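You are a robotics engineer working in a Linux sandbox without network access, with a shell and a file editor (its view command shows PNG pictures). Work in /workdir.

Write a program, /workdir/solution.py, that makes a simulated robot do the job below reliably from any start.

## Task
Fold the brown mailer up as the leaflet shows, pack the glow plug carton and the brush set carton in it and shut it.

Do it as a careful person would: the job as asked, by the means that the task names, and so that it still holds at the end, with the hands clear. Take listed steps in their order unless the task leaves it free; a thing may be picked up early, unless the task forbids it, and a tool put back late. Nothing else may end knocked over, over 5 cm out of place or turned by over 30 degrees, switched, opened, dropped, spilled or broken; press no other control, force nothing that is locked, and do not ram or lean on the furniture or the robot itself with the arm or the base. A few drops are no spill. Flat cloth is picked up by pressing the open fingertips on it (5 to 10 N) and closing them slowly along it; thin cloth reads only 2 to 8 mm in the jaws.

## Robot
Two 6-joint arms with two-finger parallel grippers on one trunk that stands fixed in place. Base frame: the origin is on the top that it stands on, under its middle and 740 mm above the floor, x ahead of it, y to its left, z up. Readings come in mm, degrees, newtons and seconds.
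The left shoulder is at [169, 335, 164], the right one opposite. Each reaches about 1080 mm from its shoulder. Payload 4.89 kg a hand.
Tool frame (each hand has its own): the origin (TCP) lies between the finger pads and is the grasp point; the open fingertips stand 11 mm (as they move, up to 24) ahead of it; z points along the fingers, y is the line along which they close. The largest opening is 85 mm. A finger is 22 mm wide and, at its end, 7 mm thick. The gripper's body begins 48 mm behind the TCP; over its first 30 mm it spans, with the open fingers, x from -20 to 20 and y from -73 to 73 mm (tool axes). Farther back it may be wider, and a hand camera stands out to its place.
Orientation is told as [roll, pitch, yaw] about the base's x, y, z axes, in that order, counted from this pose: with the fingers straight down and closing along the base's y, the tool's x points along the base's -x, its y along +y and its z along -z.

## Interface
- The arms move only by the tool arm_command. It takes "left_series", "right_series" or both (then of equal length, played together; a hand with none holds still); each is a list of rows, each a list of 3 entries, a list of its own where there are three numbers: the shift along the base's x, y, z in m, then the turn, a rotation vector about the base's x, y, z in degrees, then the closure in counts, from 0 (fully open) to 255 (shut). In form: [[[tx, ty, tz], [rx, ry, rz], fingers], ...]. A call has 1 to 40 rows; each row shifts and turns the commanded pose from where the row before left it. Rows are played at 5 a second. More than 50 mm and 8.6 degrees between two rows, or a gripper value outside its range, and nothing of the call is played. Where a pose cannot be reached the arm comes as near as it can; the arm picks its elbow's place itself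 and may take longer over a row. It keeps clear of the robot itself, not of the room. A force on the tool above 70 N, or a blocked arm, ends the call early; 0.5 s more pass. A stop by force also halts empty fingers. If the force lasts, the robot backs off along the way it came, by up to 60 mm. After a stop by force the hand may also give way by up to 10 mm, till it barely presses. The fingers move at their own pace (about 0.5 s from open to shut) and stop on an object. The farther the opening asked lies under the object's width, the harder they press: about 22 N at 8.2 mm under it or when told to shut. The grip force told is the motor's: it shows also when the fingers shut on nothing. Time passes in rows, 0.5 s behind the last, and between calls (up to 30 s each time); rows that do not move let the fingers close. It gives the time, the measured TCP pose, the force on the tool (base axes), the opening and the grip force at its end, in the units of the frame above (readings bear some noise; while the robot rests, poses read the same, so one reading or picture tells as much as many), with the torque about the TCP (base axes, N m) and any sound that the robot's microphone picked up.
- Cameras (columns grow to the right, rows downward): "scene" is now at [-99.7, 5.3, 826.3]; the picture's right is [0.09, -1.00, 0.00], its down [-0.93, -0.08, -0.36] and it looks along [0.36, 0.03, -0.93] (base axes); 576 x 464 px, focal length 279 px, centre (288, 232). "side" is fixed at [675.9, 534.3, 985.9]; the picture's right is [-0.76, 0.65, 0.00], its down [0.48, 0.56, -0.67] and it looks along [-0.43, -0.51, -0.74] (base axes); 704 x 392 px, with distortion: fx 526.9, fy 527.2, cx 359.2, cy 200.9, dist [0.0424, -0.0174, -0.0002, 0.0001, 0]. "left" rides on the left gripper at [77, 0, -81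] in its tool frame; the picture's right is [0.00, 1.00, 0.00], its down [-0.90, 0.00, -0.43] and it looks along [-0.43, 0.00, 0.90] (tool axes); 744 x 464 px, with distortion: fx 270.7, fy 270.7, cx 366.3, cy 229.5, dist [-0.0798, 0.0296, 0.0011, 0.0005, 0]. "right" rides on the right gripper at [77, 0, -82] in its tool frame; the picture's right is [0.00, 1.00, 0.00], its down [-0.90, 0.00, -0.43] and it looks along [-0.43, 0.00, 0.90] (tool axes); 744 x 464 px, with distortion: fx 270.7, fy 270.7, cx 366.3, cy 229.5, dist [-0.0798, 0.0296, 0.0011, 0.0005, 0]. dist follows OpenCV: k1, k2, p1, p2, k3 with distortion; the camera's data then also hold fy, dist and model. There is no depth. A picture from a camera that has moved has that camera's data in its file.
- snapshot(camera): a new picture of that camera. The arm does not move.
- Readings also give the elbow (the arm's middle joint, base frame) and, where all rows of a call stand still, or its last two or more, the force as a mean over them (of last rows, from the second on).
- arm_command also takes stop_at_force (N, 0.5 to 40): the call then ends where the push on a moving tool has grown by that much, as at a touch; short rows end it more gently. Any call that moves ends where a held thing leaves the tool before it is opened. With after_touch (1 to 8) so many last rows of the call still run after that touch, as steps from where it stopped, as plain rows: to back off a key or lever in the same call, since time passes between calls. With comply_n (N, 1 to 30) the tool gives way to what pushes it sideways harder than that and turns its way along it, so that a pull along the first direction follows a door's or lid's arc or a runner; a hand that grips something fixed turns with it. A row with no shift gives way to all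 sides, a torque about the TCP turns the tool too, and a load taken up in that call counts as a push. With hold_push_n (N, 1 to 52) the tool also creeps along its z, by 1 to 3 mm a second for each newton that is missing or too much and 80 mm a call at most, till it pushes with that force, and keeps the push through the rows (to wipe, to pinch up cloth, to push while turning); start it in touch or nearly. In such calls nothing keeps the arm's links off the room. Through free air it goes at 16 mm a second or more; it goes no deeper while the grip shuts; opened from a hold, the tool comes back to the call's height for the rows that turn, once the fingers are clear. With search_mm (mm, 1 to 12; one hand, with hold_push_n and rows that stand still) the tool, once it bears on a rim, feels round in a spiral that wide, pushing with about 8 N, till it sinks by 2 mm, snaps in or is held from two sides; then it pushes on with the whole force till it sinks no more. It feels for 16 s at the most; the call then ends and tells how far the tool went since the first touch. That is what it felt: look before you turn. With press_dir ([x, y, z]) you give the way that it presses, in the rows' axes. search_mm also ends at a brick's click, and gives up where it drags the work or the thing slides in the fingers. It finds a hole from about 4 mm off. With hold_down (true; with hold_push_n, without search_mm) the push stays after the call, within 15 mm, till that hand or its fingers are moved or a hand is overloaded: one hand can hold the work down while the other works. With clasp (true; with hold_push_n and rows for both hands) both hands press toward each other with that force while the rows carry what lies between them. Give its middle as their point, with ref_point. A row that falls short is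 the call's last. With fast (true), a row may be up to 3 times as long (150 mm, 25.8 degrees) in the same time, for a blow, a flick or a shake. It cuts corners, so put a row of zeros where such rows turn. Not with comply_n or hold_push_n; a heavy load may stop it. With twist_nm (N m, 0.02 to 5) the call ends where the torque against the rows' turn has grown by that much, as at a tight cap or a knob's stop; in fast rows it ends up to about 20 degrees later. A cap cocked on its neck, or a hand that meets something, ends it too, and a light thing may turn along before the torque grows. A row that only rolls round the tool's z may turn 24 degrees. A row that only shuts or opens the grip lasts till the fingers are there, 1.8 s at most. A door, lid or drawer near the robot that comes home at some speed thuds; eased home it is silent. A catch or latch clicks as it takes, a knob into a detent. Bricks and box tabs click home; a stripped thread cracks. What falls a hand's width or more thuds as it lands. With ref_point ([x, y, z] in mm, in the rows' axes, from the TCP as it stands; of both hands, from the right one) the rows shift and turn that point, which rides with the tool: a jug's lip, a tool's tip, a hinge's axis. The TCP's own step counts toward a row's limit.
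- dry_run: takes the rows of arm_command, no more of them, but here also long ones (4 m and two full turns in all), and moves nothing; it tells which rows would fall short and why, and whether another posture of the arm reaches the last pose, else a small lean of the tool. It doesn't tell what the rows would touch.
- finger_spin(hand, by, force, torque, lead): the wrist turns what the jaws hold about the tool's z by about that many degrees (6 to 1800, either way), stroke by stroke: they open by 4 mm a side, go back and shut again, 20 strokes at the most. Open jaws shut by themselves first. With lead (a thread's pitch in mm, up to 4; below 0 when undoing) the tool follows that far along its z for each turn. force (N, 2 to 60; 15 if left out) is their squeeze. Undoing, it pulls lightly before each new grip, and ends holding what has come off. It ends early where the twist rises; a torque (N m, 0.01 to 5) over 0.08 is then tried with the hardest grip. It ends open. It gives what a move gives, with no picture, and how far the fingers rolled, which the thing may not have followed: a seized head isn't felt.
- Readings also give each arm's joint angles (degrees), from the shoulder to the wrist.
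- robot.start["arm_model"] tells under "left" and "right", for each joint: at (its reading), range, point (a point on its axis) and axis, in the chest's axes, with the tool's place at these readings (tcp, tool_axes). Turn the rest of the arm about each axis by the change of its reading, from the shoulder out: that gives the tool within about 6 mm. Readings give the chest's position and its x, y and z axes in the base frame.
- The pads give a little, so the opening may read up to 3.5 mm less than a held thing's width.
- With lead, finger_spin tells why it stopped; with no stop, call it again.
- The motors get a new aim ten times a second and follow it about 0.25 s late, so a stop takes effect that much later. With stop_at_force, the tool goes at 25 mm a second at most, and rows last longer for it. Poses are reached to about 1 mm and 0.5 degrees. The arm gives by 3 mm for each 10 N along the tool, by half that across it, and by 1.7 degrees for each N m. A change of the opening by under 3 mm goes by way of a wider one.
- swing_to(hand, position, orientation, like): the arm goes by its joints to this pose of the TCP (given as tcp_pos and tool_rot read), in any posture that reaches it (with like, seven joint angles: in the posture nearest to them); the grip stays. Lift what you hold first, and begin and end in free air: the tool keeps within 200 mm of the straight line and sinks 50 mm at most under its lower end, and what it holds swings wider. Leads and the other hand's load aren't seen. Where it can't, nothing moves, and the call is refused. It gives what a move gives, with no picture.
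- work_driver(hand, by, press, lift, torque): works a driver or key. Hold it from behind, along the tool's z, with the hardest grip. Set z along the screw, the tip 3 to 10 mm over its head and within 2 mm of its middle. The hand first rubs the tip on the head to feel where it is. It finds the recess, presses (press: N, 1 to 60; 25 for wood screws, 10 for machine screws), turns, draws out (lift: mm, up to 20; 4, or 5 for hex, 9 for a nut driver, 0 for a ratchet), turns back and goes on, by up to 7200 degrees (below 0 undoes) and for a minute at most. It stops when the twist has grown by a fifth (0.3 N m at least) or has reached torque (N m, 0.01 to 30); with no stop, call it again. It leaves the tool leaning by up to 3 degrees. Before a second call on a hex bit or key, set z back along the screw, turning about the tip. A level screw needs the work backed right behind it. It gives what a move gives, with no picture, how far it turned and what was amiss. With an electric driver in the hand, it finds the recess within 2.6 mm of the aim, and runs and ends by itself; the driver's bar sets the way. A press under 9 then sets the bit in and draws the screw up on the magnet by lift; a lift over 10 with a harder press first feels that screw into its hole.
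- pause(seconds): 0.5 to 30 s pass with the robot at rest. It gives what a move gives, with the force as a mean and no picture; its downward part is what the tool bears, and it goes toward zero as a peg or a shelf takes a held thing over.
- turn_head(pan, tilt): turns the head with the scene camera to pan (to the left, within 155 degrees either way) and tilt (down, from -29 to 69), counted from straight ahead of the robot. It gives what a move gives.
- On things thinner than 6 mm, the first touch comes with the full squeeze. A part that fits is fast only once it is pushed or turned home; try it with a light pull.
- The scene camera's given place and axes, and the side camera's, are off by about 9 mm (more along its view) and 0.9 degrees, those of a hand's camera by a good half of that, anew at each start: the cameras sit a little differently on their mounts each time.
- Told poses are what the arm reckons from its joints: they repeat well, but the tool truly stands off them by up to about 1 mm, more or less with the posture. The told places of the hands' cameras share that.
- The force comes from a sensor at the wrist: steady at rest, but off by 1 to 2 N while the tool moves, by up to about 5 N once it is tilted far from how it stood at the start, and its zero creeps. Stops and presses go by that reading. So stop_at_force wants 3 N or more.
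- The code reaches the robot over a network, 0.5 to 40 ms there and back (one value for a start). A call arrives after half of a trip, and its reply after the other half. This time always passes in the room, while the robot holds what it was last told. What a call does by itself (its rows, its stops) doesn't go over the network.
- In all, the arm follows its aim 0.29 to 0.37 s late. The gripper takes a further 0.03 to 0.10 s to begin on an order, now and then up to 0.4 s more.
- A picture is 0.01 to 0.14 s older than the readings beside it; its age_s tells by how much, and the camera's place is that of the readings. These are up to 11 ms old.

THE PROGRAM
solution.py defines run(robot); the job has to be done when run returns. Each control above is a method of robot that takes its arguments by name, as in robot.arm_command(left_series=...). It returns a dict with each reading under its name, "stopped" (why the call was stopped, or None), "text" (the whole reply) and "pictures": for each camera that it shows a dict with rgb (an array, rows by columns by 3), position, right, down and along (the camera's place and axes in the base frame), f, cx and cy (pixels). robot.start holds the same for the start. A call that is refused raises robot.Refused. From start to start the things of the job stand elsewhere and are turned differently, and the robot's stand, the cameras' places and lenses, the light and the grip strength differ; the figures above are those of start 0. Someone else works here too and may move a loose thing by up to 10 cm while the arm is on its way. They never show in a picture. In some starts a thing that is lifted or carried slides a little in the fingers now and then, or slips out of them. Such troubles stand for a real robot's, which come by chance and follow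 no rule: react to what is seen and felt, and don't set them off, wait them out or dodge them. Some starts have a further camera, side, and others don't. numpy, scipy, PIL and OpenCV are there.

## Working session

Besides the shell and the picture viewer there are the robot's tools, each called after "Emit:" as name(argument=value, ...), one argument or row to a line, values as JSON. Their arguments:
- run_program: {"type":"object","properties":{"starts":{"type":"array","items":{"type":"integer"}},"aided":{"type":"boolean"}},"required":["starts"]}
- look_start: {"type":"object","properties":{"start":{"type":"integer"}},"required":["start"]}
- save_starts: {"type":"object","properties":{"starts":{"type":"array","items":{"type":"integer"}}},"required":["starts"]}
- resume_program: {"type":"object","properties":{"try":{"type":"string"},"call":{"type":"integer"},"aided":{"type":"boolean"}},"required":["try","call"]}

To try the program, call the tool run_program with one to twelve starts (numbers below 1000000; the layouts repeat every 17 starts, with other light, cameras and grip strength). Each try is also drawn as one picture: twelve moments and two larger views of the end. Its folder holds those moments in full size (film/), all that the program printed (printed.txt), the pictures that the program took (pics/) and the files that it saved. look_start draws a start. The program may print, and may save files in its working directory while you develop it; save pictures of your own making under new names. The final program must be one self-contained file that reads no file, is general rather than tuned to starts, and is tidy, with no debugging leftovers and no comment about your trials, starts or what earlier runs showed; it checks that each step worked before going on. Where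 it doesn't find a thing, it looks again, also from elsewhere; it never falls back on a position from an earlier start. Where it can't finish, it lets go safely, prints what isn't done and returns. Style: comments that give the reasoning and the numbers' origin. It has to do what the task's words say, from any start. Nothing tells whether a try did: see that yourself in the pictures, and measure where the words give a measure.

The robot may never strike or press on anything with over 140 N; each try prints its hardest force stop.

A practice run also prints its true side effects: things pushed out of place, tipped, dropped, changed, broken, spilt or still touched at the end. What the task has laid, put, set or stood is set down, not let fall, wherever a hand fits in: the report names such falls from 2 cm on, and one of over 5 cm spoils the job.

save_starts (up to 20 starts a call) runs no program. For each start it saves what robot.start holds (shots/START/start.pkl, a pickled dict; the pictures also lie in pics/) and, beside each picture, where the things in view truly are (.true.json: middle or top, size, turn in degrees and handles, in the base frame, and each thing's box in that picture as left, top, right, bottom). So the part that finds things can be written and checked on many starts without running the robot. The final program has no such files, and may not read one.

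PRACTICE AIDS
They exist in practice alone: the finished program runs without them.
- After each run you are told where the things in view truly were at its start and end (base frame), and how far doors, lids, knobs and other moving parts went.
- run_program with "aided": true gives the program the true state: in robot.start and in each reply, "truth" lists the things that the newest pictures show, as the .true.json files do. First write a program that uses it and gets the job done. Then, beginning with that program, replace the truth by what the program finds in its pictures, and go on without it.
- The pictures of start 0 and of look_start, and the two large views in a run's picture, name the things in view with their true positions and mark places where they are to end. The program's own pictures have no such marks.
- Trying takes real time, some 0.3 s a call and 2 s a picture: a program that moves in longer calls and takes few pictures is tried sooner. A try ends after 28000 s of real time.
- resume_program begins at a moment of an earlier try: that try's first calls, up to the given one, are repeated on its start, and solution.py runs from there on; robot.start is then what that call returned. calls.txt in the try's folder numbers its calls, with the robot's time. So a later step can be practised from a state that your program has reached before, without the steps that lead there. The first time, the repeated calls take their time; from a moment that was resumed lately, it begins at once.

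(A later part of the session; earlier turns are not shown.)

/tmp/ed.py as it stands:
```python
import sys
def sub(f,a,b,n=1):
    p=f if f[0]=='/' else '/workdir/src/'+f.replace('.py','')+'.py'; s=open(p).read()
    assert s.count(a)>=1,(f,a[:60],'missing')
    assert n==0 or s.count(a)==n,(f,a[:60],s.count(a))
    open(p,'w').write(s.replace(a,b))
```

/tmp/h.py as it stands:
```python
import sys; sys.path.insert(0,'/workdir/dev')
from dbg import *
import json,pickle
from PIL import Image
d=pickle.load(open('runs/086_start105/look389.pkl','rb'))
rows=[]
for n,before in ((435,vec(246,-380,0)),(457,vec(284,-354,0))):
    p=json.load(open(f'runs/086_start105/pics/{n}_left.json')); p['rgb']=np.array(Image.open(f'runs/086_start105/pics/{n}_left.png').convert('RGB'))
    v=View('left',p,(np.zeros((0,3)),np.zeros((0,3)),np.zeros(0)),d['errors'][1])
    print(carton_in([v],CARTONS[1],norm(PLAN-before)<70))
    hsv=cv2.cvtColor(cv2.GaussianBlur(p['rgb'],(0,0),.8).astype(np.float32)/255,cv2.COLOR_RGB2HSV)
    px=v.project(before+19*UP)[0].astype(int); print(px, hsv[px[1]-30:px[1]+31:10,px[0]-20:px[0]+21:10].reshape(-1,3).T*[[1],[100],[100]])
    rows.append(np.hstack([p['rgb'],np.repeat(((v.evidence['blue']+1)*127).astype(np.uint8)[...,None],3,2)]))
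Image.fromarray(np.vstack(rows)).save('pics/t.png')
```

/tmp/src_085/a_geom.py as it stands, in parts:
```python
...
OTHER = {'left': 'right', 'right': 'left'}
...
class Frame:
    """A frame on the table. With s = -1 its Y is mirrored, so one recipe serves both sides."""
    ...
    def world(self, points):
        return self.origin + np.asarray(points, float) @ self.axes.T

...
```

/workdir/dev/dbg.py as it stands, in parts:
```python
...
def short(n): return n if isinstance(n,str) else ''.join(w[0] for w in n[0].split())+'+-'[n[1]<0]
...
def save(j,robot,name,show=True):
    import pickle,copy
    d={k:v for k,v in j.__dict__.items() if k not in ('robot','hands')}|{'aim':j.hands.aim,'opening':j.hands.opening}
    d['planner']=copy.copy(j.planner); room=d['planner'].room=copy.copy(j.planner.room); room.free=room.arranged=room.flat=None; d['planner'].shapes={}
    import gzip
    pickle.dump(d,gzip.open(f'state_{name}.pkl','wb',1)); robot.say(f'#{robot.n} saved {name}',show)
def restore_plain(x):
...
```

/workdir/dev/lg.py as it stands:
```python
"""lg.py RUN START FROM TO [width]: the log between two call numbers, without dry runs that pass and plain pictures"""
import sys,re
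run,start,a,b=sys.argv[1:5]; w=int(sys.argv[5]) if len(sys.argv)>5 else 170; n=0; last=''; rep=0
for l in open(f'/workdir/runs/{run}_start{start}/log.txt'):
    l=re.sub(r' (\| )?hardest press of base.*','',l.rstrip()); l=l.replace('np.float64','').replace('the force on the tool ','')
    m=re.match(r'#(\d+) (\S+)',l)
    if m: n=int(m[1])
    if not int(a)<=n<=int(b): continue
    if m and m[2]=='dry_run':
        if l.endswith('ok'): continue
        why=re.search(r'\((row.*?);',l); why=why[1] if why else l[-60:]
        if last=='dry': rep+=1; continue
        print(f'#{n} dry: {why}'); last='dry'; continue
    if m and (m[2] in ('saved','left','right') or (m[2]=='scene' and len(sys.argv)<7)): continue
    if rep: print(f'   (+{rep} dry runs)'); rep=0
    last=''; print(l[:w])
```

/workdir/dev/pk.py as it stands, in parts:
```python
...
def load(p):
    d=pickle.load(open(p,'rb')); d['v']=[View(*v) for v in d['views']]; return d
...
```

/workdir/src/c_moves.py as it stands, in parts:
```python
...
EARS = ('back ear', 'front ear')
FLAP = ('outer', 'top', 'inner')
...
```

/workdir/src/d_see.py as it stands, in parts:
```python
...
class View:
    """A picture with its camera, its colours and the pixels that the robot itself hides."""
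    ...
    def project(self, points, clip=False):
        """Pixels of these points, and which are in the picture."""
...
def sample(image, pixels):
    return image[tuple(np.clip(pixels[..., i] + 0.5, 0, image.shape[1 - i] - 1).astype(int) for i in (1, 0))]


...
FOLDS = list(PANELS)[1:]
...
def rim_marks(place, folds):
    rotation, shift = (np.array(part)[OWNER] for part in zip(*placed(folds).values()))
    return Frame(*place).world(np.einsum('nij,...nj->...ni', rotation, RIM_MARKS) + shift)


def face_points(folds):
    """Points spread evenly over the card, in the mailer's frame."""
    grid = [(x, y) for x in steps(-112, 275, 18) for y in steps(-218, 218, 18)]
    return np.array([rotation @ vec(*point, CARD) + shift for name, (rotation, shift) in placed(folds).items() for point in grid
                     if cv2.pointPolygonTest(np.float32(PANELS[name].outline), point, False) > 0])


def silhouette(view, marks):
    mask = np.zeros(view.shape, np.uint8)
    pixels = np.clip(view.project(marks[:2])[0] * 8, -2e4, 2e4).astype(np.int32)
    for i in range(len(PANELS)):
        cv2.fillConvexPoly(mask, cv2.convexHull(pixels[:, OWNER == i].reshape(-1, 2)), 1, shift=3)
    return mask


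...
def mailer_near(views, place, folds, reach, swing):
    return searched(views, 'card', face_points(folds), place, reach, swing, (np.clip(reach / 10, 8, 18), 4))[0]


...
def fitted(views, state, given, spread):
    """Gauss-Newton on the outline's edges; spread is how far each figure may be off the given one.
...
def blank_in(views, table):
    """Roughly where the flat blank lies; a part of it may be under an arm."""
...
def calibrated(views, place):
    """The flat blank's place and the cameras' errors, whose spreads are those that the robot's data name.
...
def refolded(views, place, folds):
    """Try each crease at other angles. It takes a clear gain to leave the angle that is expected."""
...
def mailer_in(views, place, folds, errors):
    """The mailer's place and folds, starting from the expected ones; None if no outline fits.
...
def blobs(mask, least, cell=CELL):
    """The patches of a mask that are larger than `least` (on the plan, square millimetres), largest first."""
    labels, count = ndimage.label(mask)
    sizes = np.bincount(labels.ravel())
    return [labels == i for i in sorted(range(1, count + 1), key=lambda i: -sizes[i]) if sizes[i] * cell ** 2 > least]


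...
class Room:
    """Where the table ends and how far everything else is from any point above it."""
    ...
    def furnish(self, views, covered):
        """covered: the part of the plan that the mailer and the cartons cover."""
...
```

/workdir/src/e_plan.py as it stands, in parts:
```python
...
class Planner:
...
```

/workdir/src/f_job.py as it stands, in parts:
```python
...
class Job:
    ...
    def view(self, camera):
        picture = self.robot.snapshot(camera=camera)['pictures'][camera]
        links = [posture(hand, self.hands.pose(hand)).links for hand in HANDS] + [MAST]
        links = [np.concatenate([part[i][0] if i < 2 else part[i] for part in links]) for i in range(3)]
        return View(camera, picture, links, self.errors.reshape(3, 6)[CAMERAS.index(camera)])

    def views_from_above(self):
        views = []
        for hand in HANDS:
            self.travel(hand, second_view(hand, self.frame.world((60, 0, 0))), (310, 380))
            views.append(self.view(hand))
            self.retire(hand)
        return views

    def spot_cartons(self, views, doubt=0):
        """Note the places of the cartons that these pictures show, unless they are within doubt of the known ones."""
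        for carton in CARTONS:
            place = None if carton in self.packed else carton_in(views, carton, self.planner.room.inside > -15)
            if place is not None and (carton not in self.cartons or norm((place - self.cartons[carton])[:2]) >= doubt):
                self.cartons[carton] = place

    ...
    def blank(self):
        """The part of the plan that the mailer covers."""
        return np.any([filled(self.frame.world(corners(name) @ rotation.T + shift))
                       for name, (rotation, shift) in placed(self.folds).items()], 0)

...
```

View /workdir/pics/t.png

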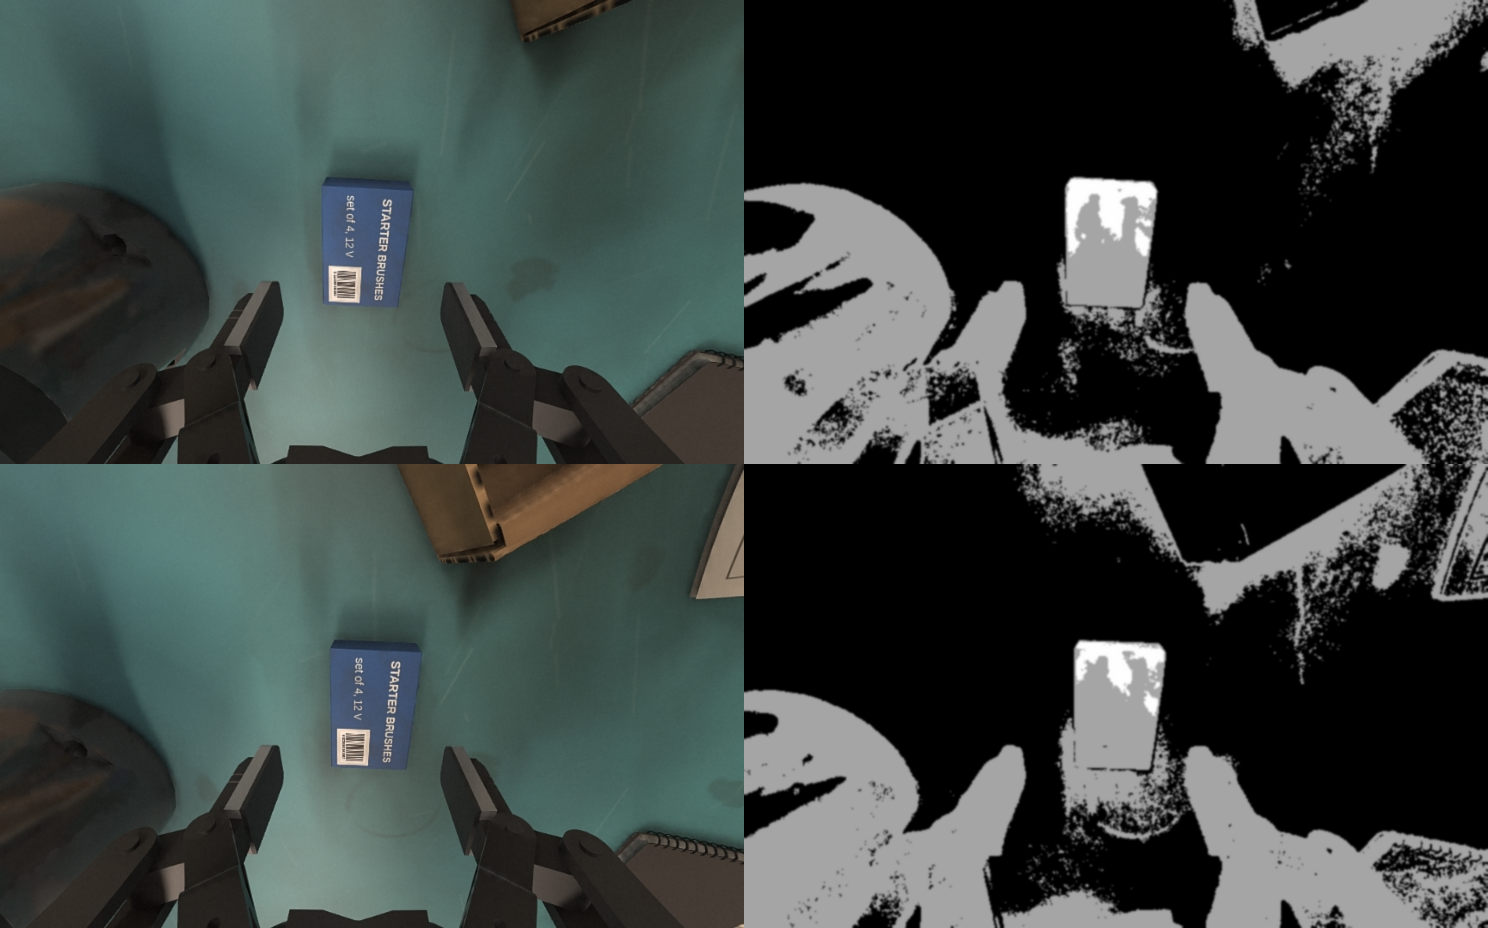

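View /workdir/pics/t2.png

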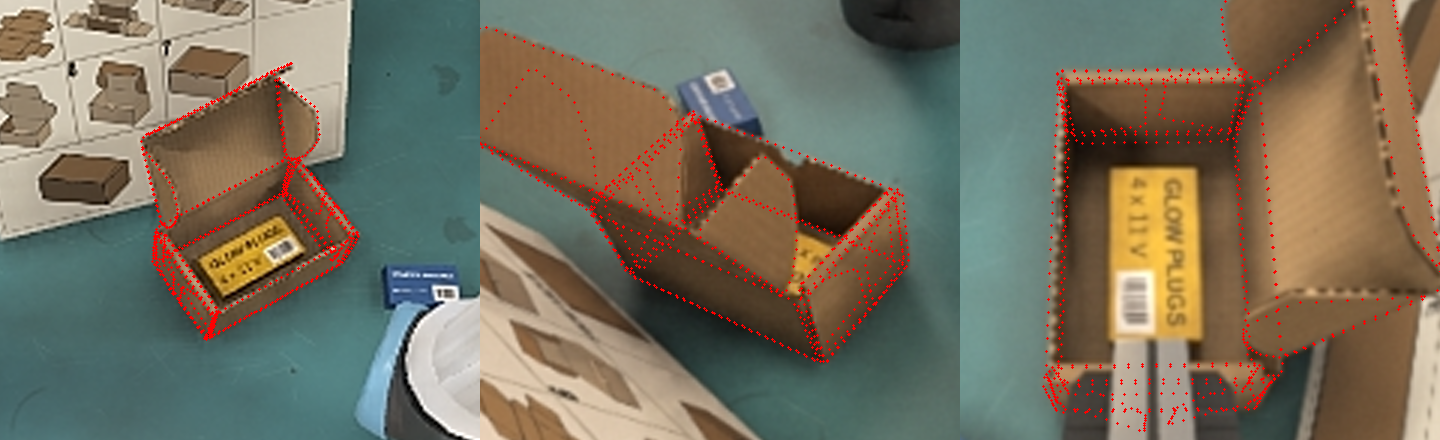

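```bash
cd /workdir; cat > /tmp/cs.py <<'E'
import glob,json,cv2,numpy as np
from PIL import Image
for run in sorted(glob.glob('runs/08[3-6]_start*')):
    out=[]; last=None
    for f in sorted(glob.glob(run+'/pics/*_[lr]*t.json')):
        d=json.load(open(f))
        if not 140<d['position'][2]<175: continue
        rgb=np.array(Image.open(f[:-4]+'png').convert('RGB'))[170:320,290:440]
        h,s,v=np.moveaxis(cv2.cvtColor(cv2.GaussianBlur(rgb,(0,0),.8).astype(np.float32)/255,cv2.COLOR_RGB2HSV),2,0)
        b=cv2.erode(((abs(h-222)<20)&(s>.2)).astype(np.uint8),np.ones((5,5)))>0; y=cv2.erode(((abs(h-42)<14)&(s>.35)&(v>.35)).astype(np.uint8),np.ones((5,5)))>0; m=(abs(h-170)<35)&~b
        k,n=(b,'B') if b.sum()>y.sum() else (y,'Y')
        if k.sum()<500 or not m.any(): continue
        t=f"{f.split('_')[-1][0]}{n} h{np.median(h[k]):.0f} s{100*np.percentile(s[k],10):.0f}/{100*np.median(s[k]):.0f} m{np.median(h[m]):.0f},{100*np.percentile(s[m],10):.0f}"
        if t[:2]!=last: out.append(t)
        last=t[:2]
    print(run[5:],' | '.join(out))
E
python3 /tmp/cs.py
```

```text
083_start0 rY h31 s40/42 m184,19
084_start20 rY h43 s72/78 m182,28 | lB h216 s44/50 m180,23
084_start21 lY h39 s69/76 m172,18 | rB h219 s45/50 m174,20
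084_start22 lY h43 s70/76 m180,25 | rB h217 s48/52 m178,25 | lY h45 s60/69 m178,17 | rB h217 s41/48 m178,19
084_start29 rY h44 s71/76 m180,25 | lB h219 s46/53 m182,21 | rY h45 s69/76 m175,24 | lB h218 s49/54 m180,28
085_start23 rB h219 s43/48 m184,20 | lB h218 s48/55 m183,25
085_start24 lB h218 s41/47 m172,22 | lY h39 s70/77 m164,17 | lB h218 s38/43 m168,21
085_start25 lY h45 s67/74 m180,25 | rB h217 s48/55 m184,25
085_start26 rY h41 s73/79 m177,21
085_start27 rY h44 s72/76 m183,29 | lB h216 s45/51 m176,21 | rY h43 s74/78 m177,26 | lB h217 s51/55 m182,29
085_start28 rB h218 s45/53 m180,23 | lY h44 s68/75 m170,14 | rB h218 s47/52 m176,20
085_start30 lY h41 s74/79 m178,24 | rB h218 s51/56 m185,30
085_start31 rY h43 s71/77 m178,23 | lB h217 s43/49 m180,19
086_start102 lY h40 s78/83 m172,24 | rB h216 s48/56 m182,27 | lY h42 s64/73 m162,12 | rB h216 s49/54 m178,22
086_start105 rY h41 s73/79 m173,25 | lB h218 s37/42 m164,15
086_start108 lY h42 s72/77 m178,25 | rB h217 s45/51 m182,22 | lY h44 s41/70 m170,15 | rB h217 s51/56 m182,25
086_start111 rY h42 s70/75 m189,27 | lB h218 s48/56 m189,29
086_start114 rY h42 s73/78 m167,22 | lB h218 s47/56 m186,25
086_start115 lY h42 s74/79 m178,26 | rB h218 s51/56 m188,31 | lY h44 s60/72 m174,15 | rB h218 s50/55 m184,23
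086_start117 lY h41 s72/77 m171,19 | rB h218 s41/45 m177,18
086_start118 lY h40 s75/80 m175,21 | rB h216 s54/59 m184,26
```

```bash
cd /workdir; cat > /tmp/l.py <<'E'
import sys; sys.path.insert(0,'/workdir/dev')
from dbg import *
import pickle
from PIL import Image
d=pickle.load(open('runs/086_start105/look555.pkl','rb'))
views=[View(n,p,l,e) for (n,p,l),e in zip(d['views'],d['errors'])]
folds,place=d['belief']; errors=np.concatenate(d['errors'][:3])
print(place,{short(k):round(v) for k,v in folds.items()})
for vs in (views[:3],views):
    r=mailer_in(vs,place,folds,errors); print(r and r[0],mailer_in.stats)
spread = np.concatenate([(10, 10, 5), np.full(len(FOLDS), 4), np.zeros(18)])
print(mailer_near(views[:3],place,folds,16,6),mailer_near(views,place,folds,16,6))
found=mailer_near(views[:3],place,folds,16,6),folds
for _ in range(2):
    state = np.concatenate([found[0], list(found[1].values()), errors]); state,n=fitted(views[:3],state,state,spread); found = state[:3], refolded(views[:3], state[:3], dict(zip(FOLDS, state[3:].round())))
    print(n,found[0],{short(k):round(v) for k,v in found[1].items()})
marks=rim_marks(*found); ims=[]
for v in views:
    s=silhouette(v,marks)>0; e=v.evidence['card'][s]; print(v.name,(e<0).sum(),(e>0).sum())
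    im=v.rgb.copy(); im[s&(v.evidence['card']<0)]=(255,0,0); ims.append(cv2.resize(im,(500,330)))
Image.fromarray(np.vstack([np.hstack(ims[:3]),np.hstack(ims[3:]+[0*ims[0]])])).save('pics/t.png')
E
python3 /tmp/l.py
```

```text
[ 323.2 -163.5   30.3] {'front': 91, 'back': 84, 'lid': -23, 'tuck': 61, 'fe+': 83, 'be+': 80, 'w+': 88, 'o+': 89, 't+': 90, 'i+': 90, 'fe-': 72, 'be-': 75, 'w-': 84, 'o-': 89, 't-': 90, 'i-': 90}
None (274, np.float64(0.039121288130107616))
None (359, np.float64(0.05022370913781289))
[ 323.2 -163.5   30.3] [ 323.2 -163.5   30.3]
448 [ 323.4 -163.6   30.3] {'front': 91, 'back': 30, 'lid': -23, 'tuck': 20, 'fe+': 83, 'be+': 79, 'w+': -10, 'o+': 89, 't+': 90, 'i+': 90, 'fe-': 72, 'be-': 10, 'w-': 50, 'o-': 89, 't-': 90, 'i-': 90}
270 [ 323.5 -163.7   30.4] {'front': 91, 'back': 31, 'lid': -23, 'tuck': 20, 'fe+': 83, 'be+': 79, 'w+': -10, 'o+': 89, 't+': 90, 'i+': 90, 'fe-': 72, 'be-': 10, 'w-': 50, 'o-': 89, 't-': 90, 'i-': 90}
scene 54 4019
left 876 8583
right 38 12121
left 1291 4586
right 225 20433
```

View /workdir/pics/t.png

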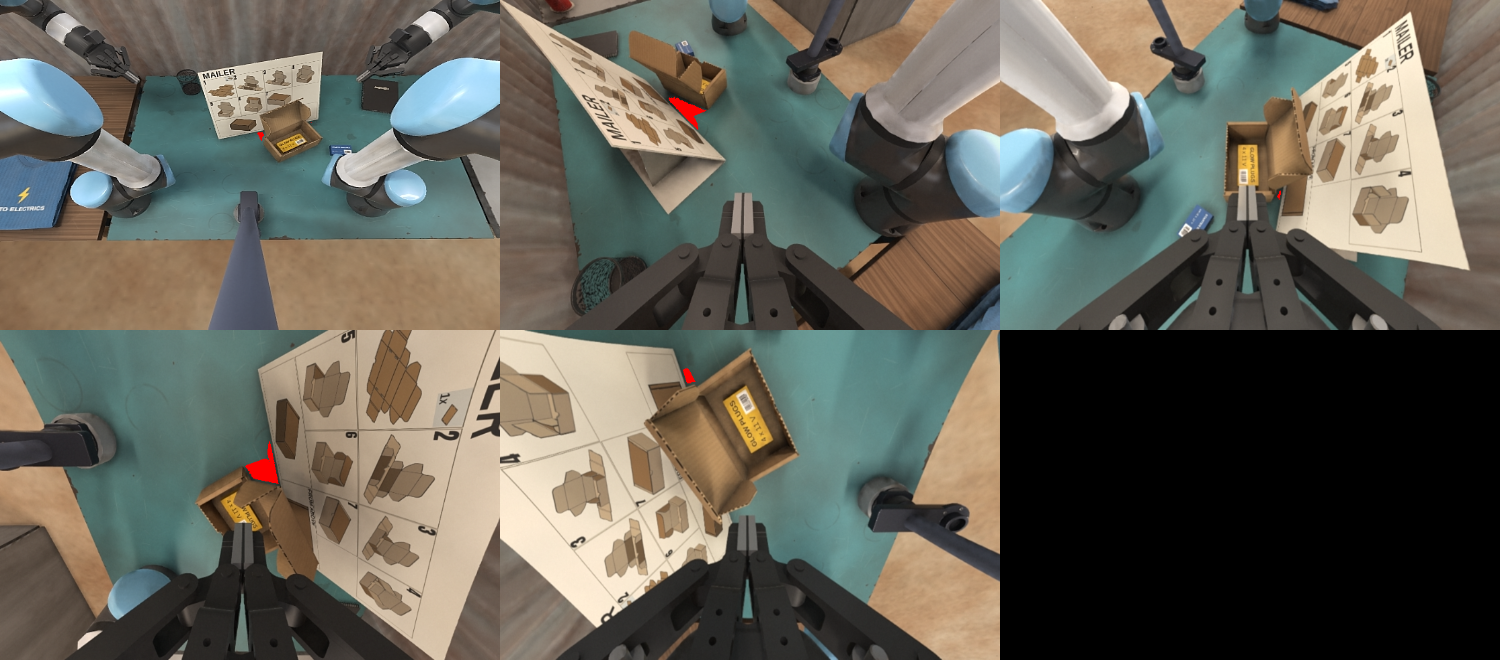

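```bash
cd /workdir; cat > /tmp/e2.py <<'E'
import sys; sys.path.insert(0,'/tmp')
from ed import sub
sub('d_see','''    """Hues as measured: mat 170-188, card 30-35, yellow carton 38-46, blue carton 215-219."""''','''    """Hues as measured: mat 162-189, card 30-35, yellow carton 38-46, blue carton 215-219. Glare takes
    the saturation down to 0.12 on the mat, 0.6 on the yellow and 0.37 on the blue."""''')
sub('d_see',"""    return {'mat': (abs(hue - 177) < 22) & (saturation > 0.14),""","""    return {'mat': (abs(hue - 173) < 26) & (saturation > 0.11),""")
sub('d_see',"""(abs(hue - 220) < 12) & (saturation > 0.42)}""","""(abs(hue - 219) < 11) & (saturation > 0.3)}""")
sub('d_see',"""        self.evidence = {'card': masks['card'] * clear * table - mat}
""","""        # The leaflet's drawings are brown too, but have white all round them.
        drawn = ndimage.binary_fill_holes(ndimage.binary_closing(masks['white'] & clear, iterations=3))
        self.evidence = {'card': (masks['card'] & clear & ~drawn) * table - mat}
""")
sub('d_see','''def refolded(views, place, folds):
    """Try each crease at other angles. It takes a clear gain to leave the angle that is expected."""
    for name in FOLDS:
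''','''def refolded(views, place, folds, loose):
    """Try each loose crease at other angles. It takes a clear gain to leave the angle that is expected."""
    for name in loose:
''')
sub('d_see','''def mailer_in(views, place, folds, errors):
    """The mailer's place and folds, starting from the expected ones; None if no outline fits.
    Somebody may have moved it by 100 mm, or a slide gone wrong, so the search widens twice."""
    spread = np.concatenate([(10, 10, 5), np.full(len(FOLDS), 4), np.zeros(18)])
    for reach, swing in ((16, 6), (130, 45), (300, 180)):
''','''def mailer_in(views, place, folds, errors, loose):
    """The mailer's place and folds, starting from the expected ones; None if no outline fits.
    Somebody may have moved it by 100 mm, or a slide gone wrong, so the search widens twice."""
    spread = np.concatenate([(10, 10, 5), np.full(len(FOLDS), 4), np.zeros(18)])
    for reach, swing, creases in ((16, 6, loose), (16, 6, ()), (130, 45, loose), (300, 180, loose)):
''')
sub('d_see',"dict(zip(FOLDS, state[3:].round())))","dict(zip(FOLDS, state[3:].round())), creases)")
sub('f_job',"""        found = mailer_in(views, self.frame.place, self.folds, self.errors)
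        if not found:
            views += self.views_from_above()
            found = mailer_in(views, self.frame.place, self.folds, self.errors)
""","""        found = self.mailer_in(views)
        if not found:
            views += self.views_from_above()
            found = self.mailer_in(views)
""")
sub('f_job',"found = mailer_in([self.view('scene'), self.view(OTHER[hand])], self.frame.place, self.folds, self.errors)","found = self.mailer_in([self.view('scene'), self.view(OTHER[hand])])")
sub('f_job','''    def look(self):
''','''    def mailer_in(self, views):
        """A locked side holds its own creases and the two walls."""
        held = [name for s in self.locked for name in ('front', 'back', *((name, s) for name in EARS + FLAP))]
        return mailer_in(views, self.frame.place, self.folds, self.errors, [name for name in FOLDS if name not in held])

    def look(self):
''')
E
python3 /tmp/e2.py; sed -i 's/mailer_in(vs,place,folds,errors)/mailer_in(vs,place,folds,errors,FOLDS)/; s/state\[3:\].round())))/state[3:].round())),FOLDS)/' /tmp/l.py; sed -i "s/im\[s&(v.evidence\['card'\]<0)\]=(255,0,0)/im[v.evidence['card']>0]\/\/=2; im[v.evidence['card']<0]=0; im[v.masks['blue']]=(255,0,255)/" /tmp/l.py; python3 /tmp/l.py; cp pics/t.png pics/t2.png; python3 /tmp/h.py | grep -v "^ \|^\[[0-9]* [0-9]*\] \[\["; python3 dev/lg.py 086 117 88 104 200
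```

```text
[ 323.2 -163.5   30.3] {'front': 91, 'back': 84, 'lid': -23, 'tuck': 61, 'fe+': 83, 'be+': 80, 'w+': 88, 'o+': 89, 't+': 90, 'i+': 90, 'fe-': 72, 'be-': 75, 'w-': 84, 'o-': 89, 't-': 90, 'i-': 90}
[ 323.2 -163.6   30.2] (477, np.float64(0.003104053263754555))
[ 323.4 -163.6   30.1] (655, np.float64(0.001737055795069273))
[ 323.2 -163.5   30.3] [ 323.2 -163.5   30.3]
468 [ 323.3 -163.6   30.3] {'front': 91, 'back': 84, 'lid': -23, 'tuck': 61, 'fe+': 83, 'be+': 80, 'w+': 88, 'o+': 89, 't+': 90, 'i+': 90, 'fe-': 72, 'be-': 75, 'w-': 10, 'o-': 89, 't-': 90, 'i-': 90}
477 [ 323.2 -163.6   30.2] {'front': 91, 'back': 85, 'lid': -24, 'tuck': 61, 'fe+': 83, 'be+': 80, 'w+': 88, 'o+': 89, 't+': 90, 'i+': 90, 'fe-': 72, 'be-': 75, 'w-': 7, 'o-': 89, 't-': 90, 'i-': 90}
scene 0 3353
left 22 6888
right 47 11988
left 0 3380
right 97 22102
[ 247.7 -378.5  -93.2]
[ 289.4 -352.2   87. ]
#88 dry: row 9: the arm would meet the other arm
   (+7 dry runs)
#97 98s l10 tip[ -58.  -801.3  356.5] F[-0.7  0.5 -0.1] w0.0 oF[-5.7  7.8 -3.5] el101 j7 -1
#99 100s r20 tip[-76.  -96.5   6.1] F[ 0.9 -1.8  0.7] w0.0 oF[-0.5  0.4  0.3] el123 j7 -23 stopped in row 8 (right hand): the held thing left the tool
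#100 102s r15 tip[-114.8    0.8    6.2] F[0.3 0.3 3.4] w0.0 oF[-0.8  0.1  0.5] el131 j7 -36 stopped in row 6 (right hand): passed its limit at 70 N (the readings are from after the stop)
Trying again: the right arm was stopped: stopped in row 6 (right hand): passed its limit at 70 N (the readings are from after the stop); the commanded pose is now the measured one
#102 103s r6 tip[-101.5   22.6   91.6] F[ 0.5 -0.8 -0.1] w0.0 oF[-0.9  0.5  0.1] el130 j7 -38
#104 109s r24 tip[-76.3 369.3 320.7] F[-0.3 -1.7  0.9] w0.0 oF[-0.4 -0.2 -0.2] el99 j7 24
```

View /workdir/pics/t2.png

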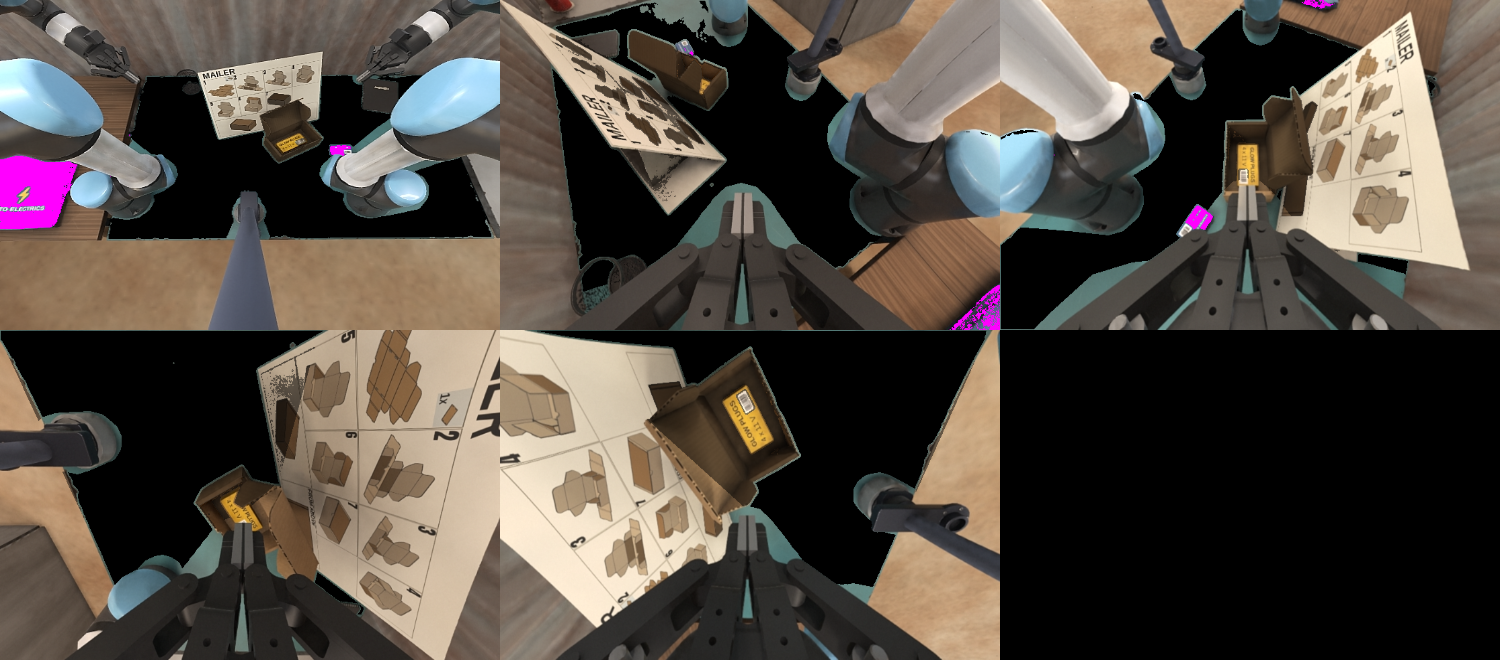

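```bash
cd /workdir; cat > /tmp/wh.py <<'E'
import sys; sys.path.insert(0,'/workdir/dev')
from dbg import *
import pickle,gzip
from PIL import Image
ims=[]
for run in sorted(glob.glob('runs/08[4-6]_start*')):
    f=sorted(glob.glob(run+'/look0*.pkl'))[0]; d=pickle.load(open(f,'rb'))
    views=[View(n,p,l,e) for (n,p,l),e in zip(d['views'],d['errors'])]
    out=[]
    for v in views[1:4]:
        h,s,val=np.moveaxis(cv2.cvtColor(cv2.GaussianBlur(v.rgb,(0,0),.8).astype(np.float32)/255,cv2.COLOR_RGB2HSV),2,0)
        pts=Frame(*d['found'][0]).world(face_points({})); px,ins=v.project(pts); ok=ins&sample(v.masks['clear'],px)
        cs,cv_=sample(s,px[ok]),sample(val,px[ok]); mv=np.median(val[v.masks['mat']])
        t=f"card s{100*np.percentile(cs,5):.0f}/{100*np.median(cs):.0f}/{100*np.percentile(cs,97):.0f} v{np.median(cv_)/mv:.2f}"
        if v.name=='scene':
            hull=np.zeros(v.shape,np.uint8); cv2.fillConvexPoly(hull,cv2.convexHull(cv2.findNonZero(np.any(blobs(ndimage.binary_opening(v.masks['mat']&v.masks['clear'],iterations=2),1000,1),0).astype(np.uint8))),1)
            k=ndimage.binary_erosion(hull>0,iterations=4)&v.masks['clear']&~v.masks['mat']&(silhouette(v,rim_marks(d['found'][0],{}))==0)&(val>1.3*mv)&(s<.33)
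            k=ndimage.binary_erosion(k)
            t+=f" sheet s{100*np.median(s[k]):.0f}/{100*np.percentile(s[k],90):.0f} v{np.median(val[k])/mv:.2f} med{np.median(val)/mv:.2f} n{k.sum()}"
        out.append(t)
    print(run[5:],' | '.join(out))
    s=sorted(glob.glob(run+'/state_*.pkl'),key=lambda f:int(f.split('_')[-1][:-4]))[0]
    if '086' in run:
        st=restore_plain(pickle.load(gzip.open(s,'rb'))); H=st['planner'].room.height
        ims.append(np.vstack([cv2.resize(views[1].rgb,(340,274)),np.repeat((H[::-1,::-1]*.8+30*(st['planner'].room.inside[::-1,::-1]>0)).astype(np.uint8)[...,None],3,2)]))
Image.fromarray(np.vstack([np.hstack(ims[:4]),np.hstack(ims[4:])])).save('pics/t.png')
E
python3 /tmp/wh.py
```

```text
084_start20 card s31/40/42 v1.40 sheet s13/15 v1.76 med1.13 n5506 | card s30/37/38 v1.50 | card s30/37/39 v1.46
084_start21 card s36/44/48 v1.69 sheet s20/22 v1.90 med1.14 n4857 | card s36/42/46 v1.72 | card s36/42/46 v1.52
084_start22 card s28/39/43 v1.47 sheet s15/19 v1.83 med1.17 n5347 | card s31/37/41 v1.55 | card s32/39/43 v1.35
084_start29 card s27/39/43 v1.25 sheet s14/16 v1.71 med1.22 n2932 | card s35/40/44 v1.17 | card s30/36/40 v1.32
085_start23 card s34/44/48 v1.85 sheet s21/22 v1.85 med1.23 n4774 | card s33/39/43 v1.56 | card s31/38/41 v1.47
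085_start24 card s29/37/41 v1.23 sheet s9/11 v1.71 med1.21 n5367 | card s40/45/48 v1.08 | card s28/38/42 v1.33
085_start25 card s25/36/43 v1.52 sheet s11/17 v1.85 med1.13 n3608 | card s28/36/43 v1.45 | card s31/36/42 v1.36
085_start26 card s25/35/37 v1.34 sheet s7/8 v1.65 med1.08 n4514 | card s31/38/41 v1.58 | card s37/41/44 v1.61
085_start27 card s30/39/42 v1.44 sheet s12/13 v1.79 med1.27 n6213 | card s31/37/41 v1.47 | card s34/38/41 v1.44
085_start28 card s32/39/44 v1.68 sheet s17/19 v1.90 med1.18 n5862 | card s36/42/46 v1.56 | card s36/42/46 v1.50
085_start30 card s30/40/45 v1.63 sheet s15/17 v1.84 med1.16 n4989 | card s32/39/43 v1.59 | card s33/40/45 v1.43
085_start31 card s27/37/40 v1.40 sheet s10/12 v1.71 med1.21 n4748 | card s33/39/41 v1.51 | card s35/38/40 v1.46
086_start102 card s33/42/45 v1.64 sheet s18/20 v1.78 med1.18 n7180 | card s39/45/47 v1.54 | card s32/40/43 v1.50
086_start105 card s32/40/42 v1.44 sheet s13/15 v1.80 med1.18 n5828 | card s41/46/48 v1.63 | card s37/42/44 v1.48
086_start108 card s30/40/44 v1.62 sheet s15/19 v1.91 med1.17 n5490 | card s33/40/44 v1.52 | card s32/38/41 v1.56
086_start111 card s25/34/36 v1.40 sheet s5/6 v1.67 med1.17 n7344 | card s25/33/35 v1.45 | card s31/35/38 v1.51
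086_start114 card s22/35/39 v1.22 sheet s9/10 v1.64 med1.18 n3132 | card s32/38/42 v1.15 | card s34/40/45 v1.36
086_start115 card s33/41/47 v1.61 sheet s18/19 v1.83 med1.14 n5136 | card s32/38/43 v1.52 | card s32/38/43 v1.40
086_start117 card s27/37/42 v1.62 sheet s13/16 v1.92 med1.15 n5392 | card s34/43/46 v1.66 | card s31/38/43 v1.50
086_start118 card s27/38/40 v1.61 sheet s12/14 v1.90 med1.17 n6066 | card s38/43/46 v1.71 | card s28/35/38 v1.40
```

View /workdir/pics/t.png

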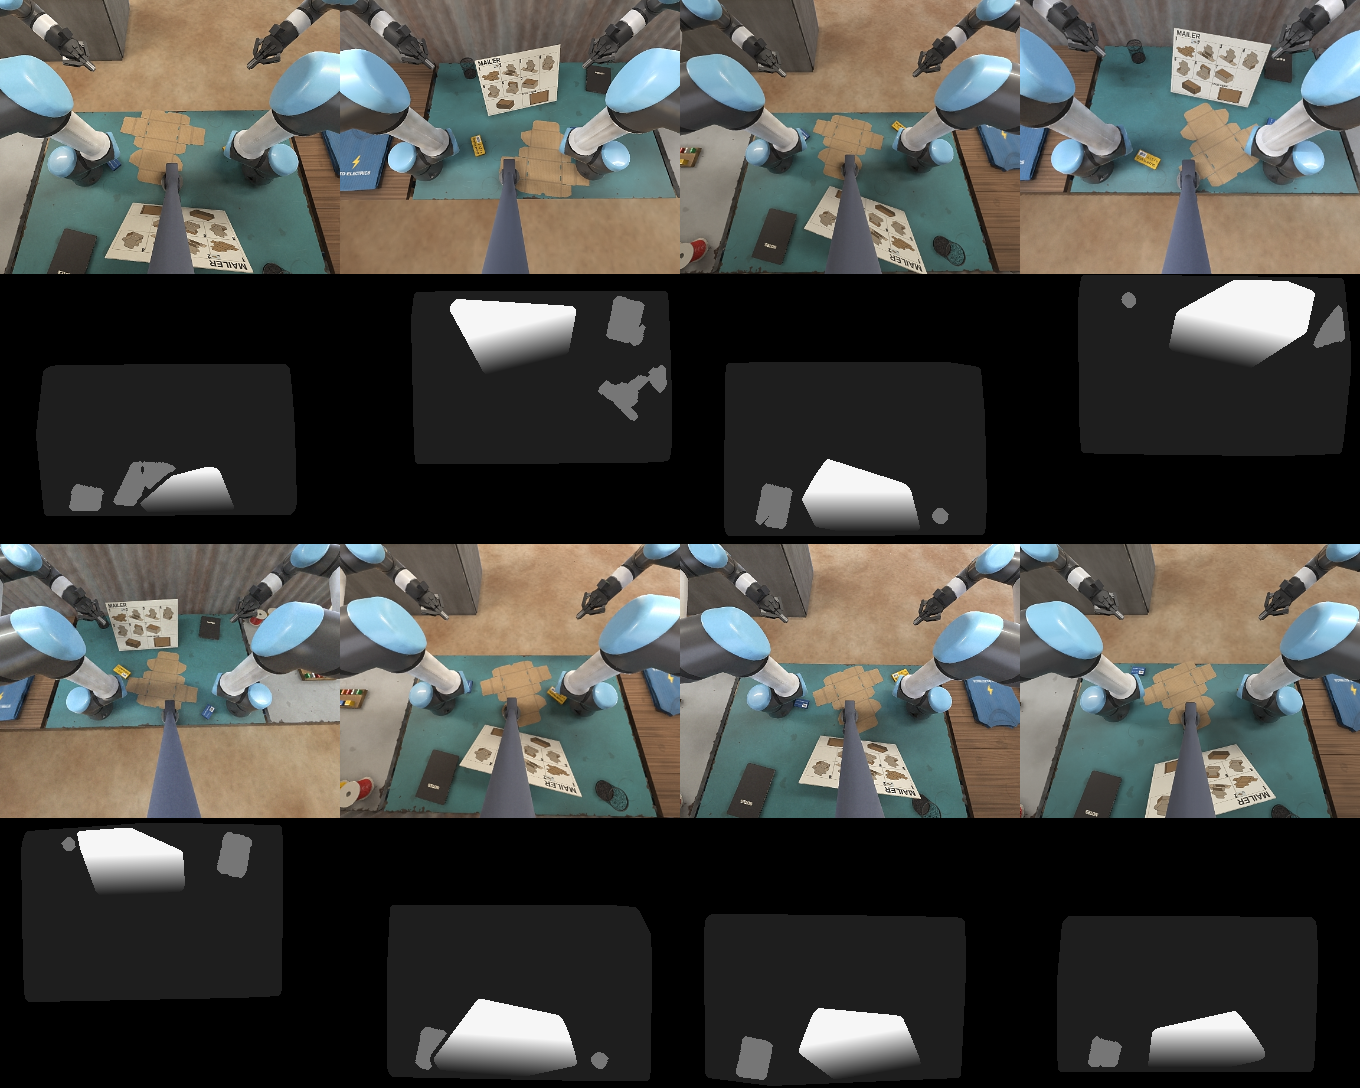

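```bash
cd /workdir; python3 - <<'E'
import sys; sys.path.insert(0,'/tmp')
from ed import sub
sub('d_see',"'white': (saturation < 0.2) &","'white': (saturation <= 0.24) &")
E
cat > /tmp/l2.py <<'E'
import sys; sys.path.insert(0,'/workdir/dev')
from dbg import *
import pickle
from PIL import Image
rows=[]
for f in sys.argv[1:]:
    d=pickle.load(open(f,'rb'))
    views=[View(n,p,l,e) for (n,p,l),e in zip(d['views'],d['errors'])]
    ims=[]
    for v in views[:3]:
        im=v.rgb//2; im[v.masks['white']]=255; im[v.evidence['card']>0]=(255,128,0); im[v.evidence['card']<0]=(0,90,0); ims.append(cv2.resize(im,(500,330)))
    rows.append(np.hstack(ims))
Image.fromarray(np.vstack(rows)).save('pics/t.png')
E
python3 /tmp/l2.py runs/086_start105/look555.pkl runs/086_start114/look226.pkl runs/086_start111/look340.pkl
```

```text
(no output)
```

View /workdir/pics/t.png

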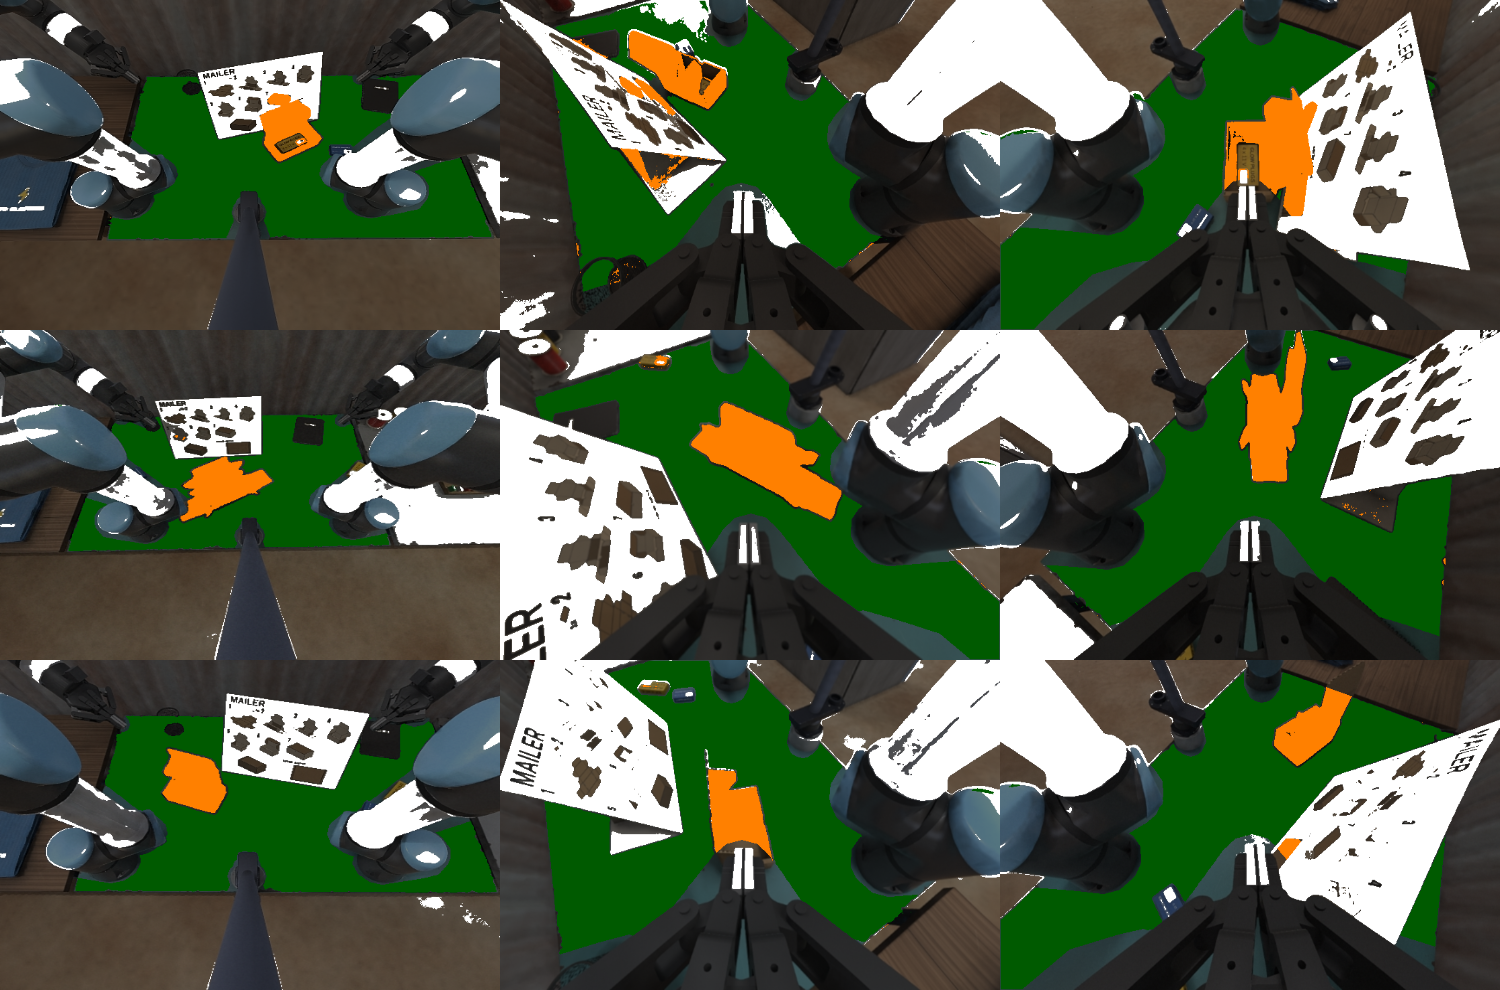

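```bash
cd /workdir; python3 - <<'E'
import sys; sys.path.insert(0,'/tmp')
from ed import sub
sub('d_see',"""        drawn = ndimage.binary_fill_holes(ndimage.binary_closing(masks['white'] & clear, iterations=3))
""","""        sheet = ndimage.binary_opening(masks['white'] & ~masks['mat'] & clear, iterations=2)
        drawn = ndimage.binary_fill_holes(ndimage.binary_closing(sheet, iterations=4))
""")
E
cat > /tmp/rm.py <<'E'
import sys; sys.path.insert(0,'/workdir/dev')
from dbg import *
import pickle,gzip
from PIL import Image
ims=[]
for run in sorted(glob.glob('runs/08[4-6]_start*')):
    f=sorted(glob.glob(run+'/look0*.pkl'))[0]; d=pickle.load(open(f,'rb'))
    views=[View(n,p,l) for (n,p,l) in d['views']]
    room=Room(views[:4]); j=Job.__new__(Job); j.folds={}; j.frame=Frame(*blank_in(views[:4],room.inside>0)); j.planner=Planner(room); j.cartons={}; j.packed=[]
    place,err=calibrated(views,j.frame.place); j.frame=Frame(*place); j.spot_cartons(views)
    room.furnish(views[:4],np.any([j.blank(),*map(j.footprint,j.cartons)],0))
    print(run[5:],place-d['found'][0],calibrated.n,[p.round() for p in j.cartons.values()],[np.round(c[:2]) for c in d['cartons'].values()],flush=True)
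    ims.append((room.height[::-1,::-1]*.8+30*(room.inside[::-1,::-1]>0)+60*j.blank()[::-1,::-1]).astype(np.uint8))
Image.fromarray(np.vstack([np.hstack(ims[i:i+5]) for i in range(0,20,5)])).save('pics/t.png')
E
time python3 /tmp/rm.py
```

```text
084_start20 [-0. -0.  0.] 1014 [array([170., 165.,  16.]), array([ 249., -381.,   89.])] [array([168., 168.]), array([ 247., -380.])]
084_start21 [ 0. -0.  0.] 1222 [array([  19., -256.,  -80.]), array([ 98., 272., -18.])] [array([  21., -252.]), array([ 99., 272.])]
084_start22 [-0.  0. -0.] 1182 [array([ 106., -302.,  -62.]), array([205., 430.,  93.])] [array([  99., -287.]), array([205., 428.])]
084_start29 [0. 0. 0.] 1280 [array([293., 312.,  52.]), array([  21., -225.,  -38.])] [array([295., 311.]), array([  22., -226.])]
085_start23 [-0. -0. -0.] 1260 [array([ 261., -335.,   43.]), array([228., 300.,  50.])] [array([ 267., -333.]), array([226., 299.])]
085_start24 [-0.  0. -0.] 1082 [array([291., 397.,  51.]), array([ 188., -170.,  -38.])] [array([291., 394.]), array([ 188., -170.])]
085_start25 [ 0. -0. -0.] 1249 [array([ 251., -423.,   -8.]), array([132., 275.,  46.])] [array([ 247., -419.]), array([132., 274.])]
085_start26 [-0.  0. -0.] 1178 [array([ 97., 189.,  64.]), array([ 271., -416.,  -26.])] [array([ 95., 190.]), array([ 271., -415.])]
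085_start27 [ 0.  0. -0.] 1302 [array([174., 216.,   5.]), array([ 308., -329.,   51.])] [array([173., 218.]), array([ 308., -332.])]
085_start28 [-0. -0.  0.] 1102 [array([ 167., -329.,    7.]), array([175., 302., -62.])] [array([ 169., -330.]), array([178., 301.])]
085_start30 [-0. -0. -0.] 1271 [array([ 112., -273.,   50.]), array([162., 278.,  -5.])] [array([ 112., -272.]), array([166., 279.])]
085_start31 [-0. -0.  0.] 1130 [array([139., 260.,  61.]), array([ 289., -409.,   57.])] [array([140., 260.]), array([ 289., -406.])]
086_start102 [-0. -0. -0.] 1126 [array([ 172., -323.,  -69.]), array([103., 298.,  43.])] []
086_start105 [ 0.1 -0.3  0.1] 953 [array([171., 166.,  19.]), array([ 247., -380.,  -92.])] []
086_start108 [ 0. -0.  0.] 1285 [array([ 267., -334.,   43.]), array([226., 300.,  47.])] []
086_start111 [-0.  0. -0.] 1181 [array([ 97., 190.,  64.])] []
086_start114 [ 0. -0.  0.] 1327 [array([294., 309.,  52.]), array([  21., -226.,  -37.])] []
086_start115 [-0. -0. -0.] 1279 [array([ 112., -272.,   49.]), array([169., 280.,  -5.])] []
086_start117 [ 0.  0. -0.] 1259 [array([ 268., -332.,  -66.]), array([ 73., 291., -99.])] []
086_start118 [-0. -0.  0.] 1113 [array([ 164., -328.,  -78.]), array([293., 323.,  87.])] []
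real	2m18.241s
user	1m50.722s
sys	0m5.678s
```

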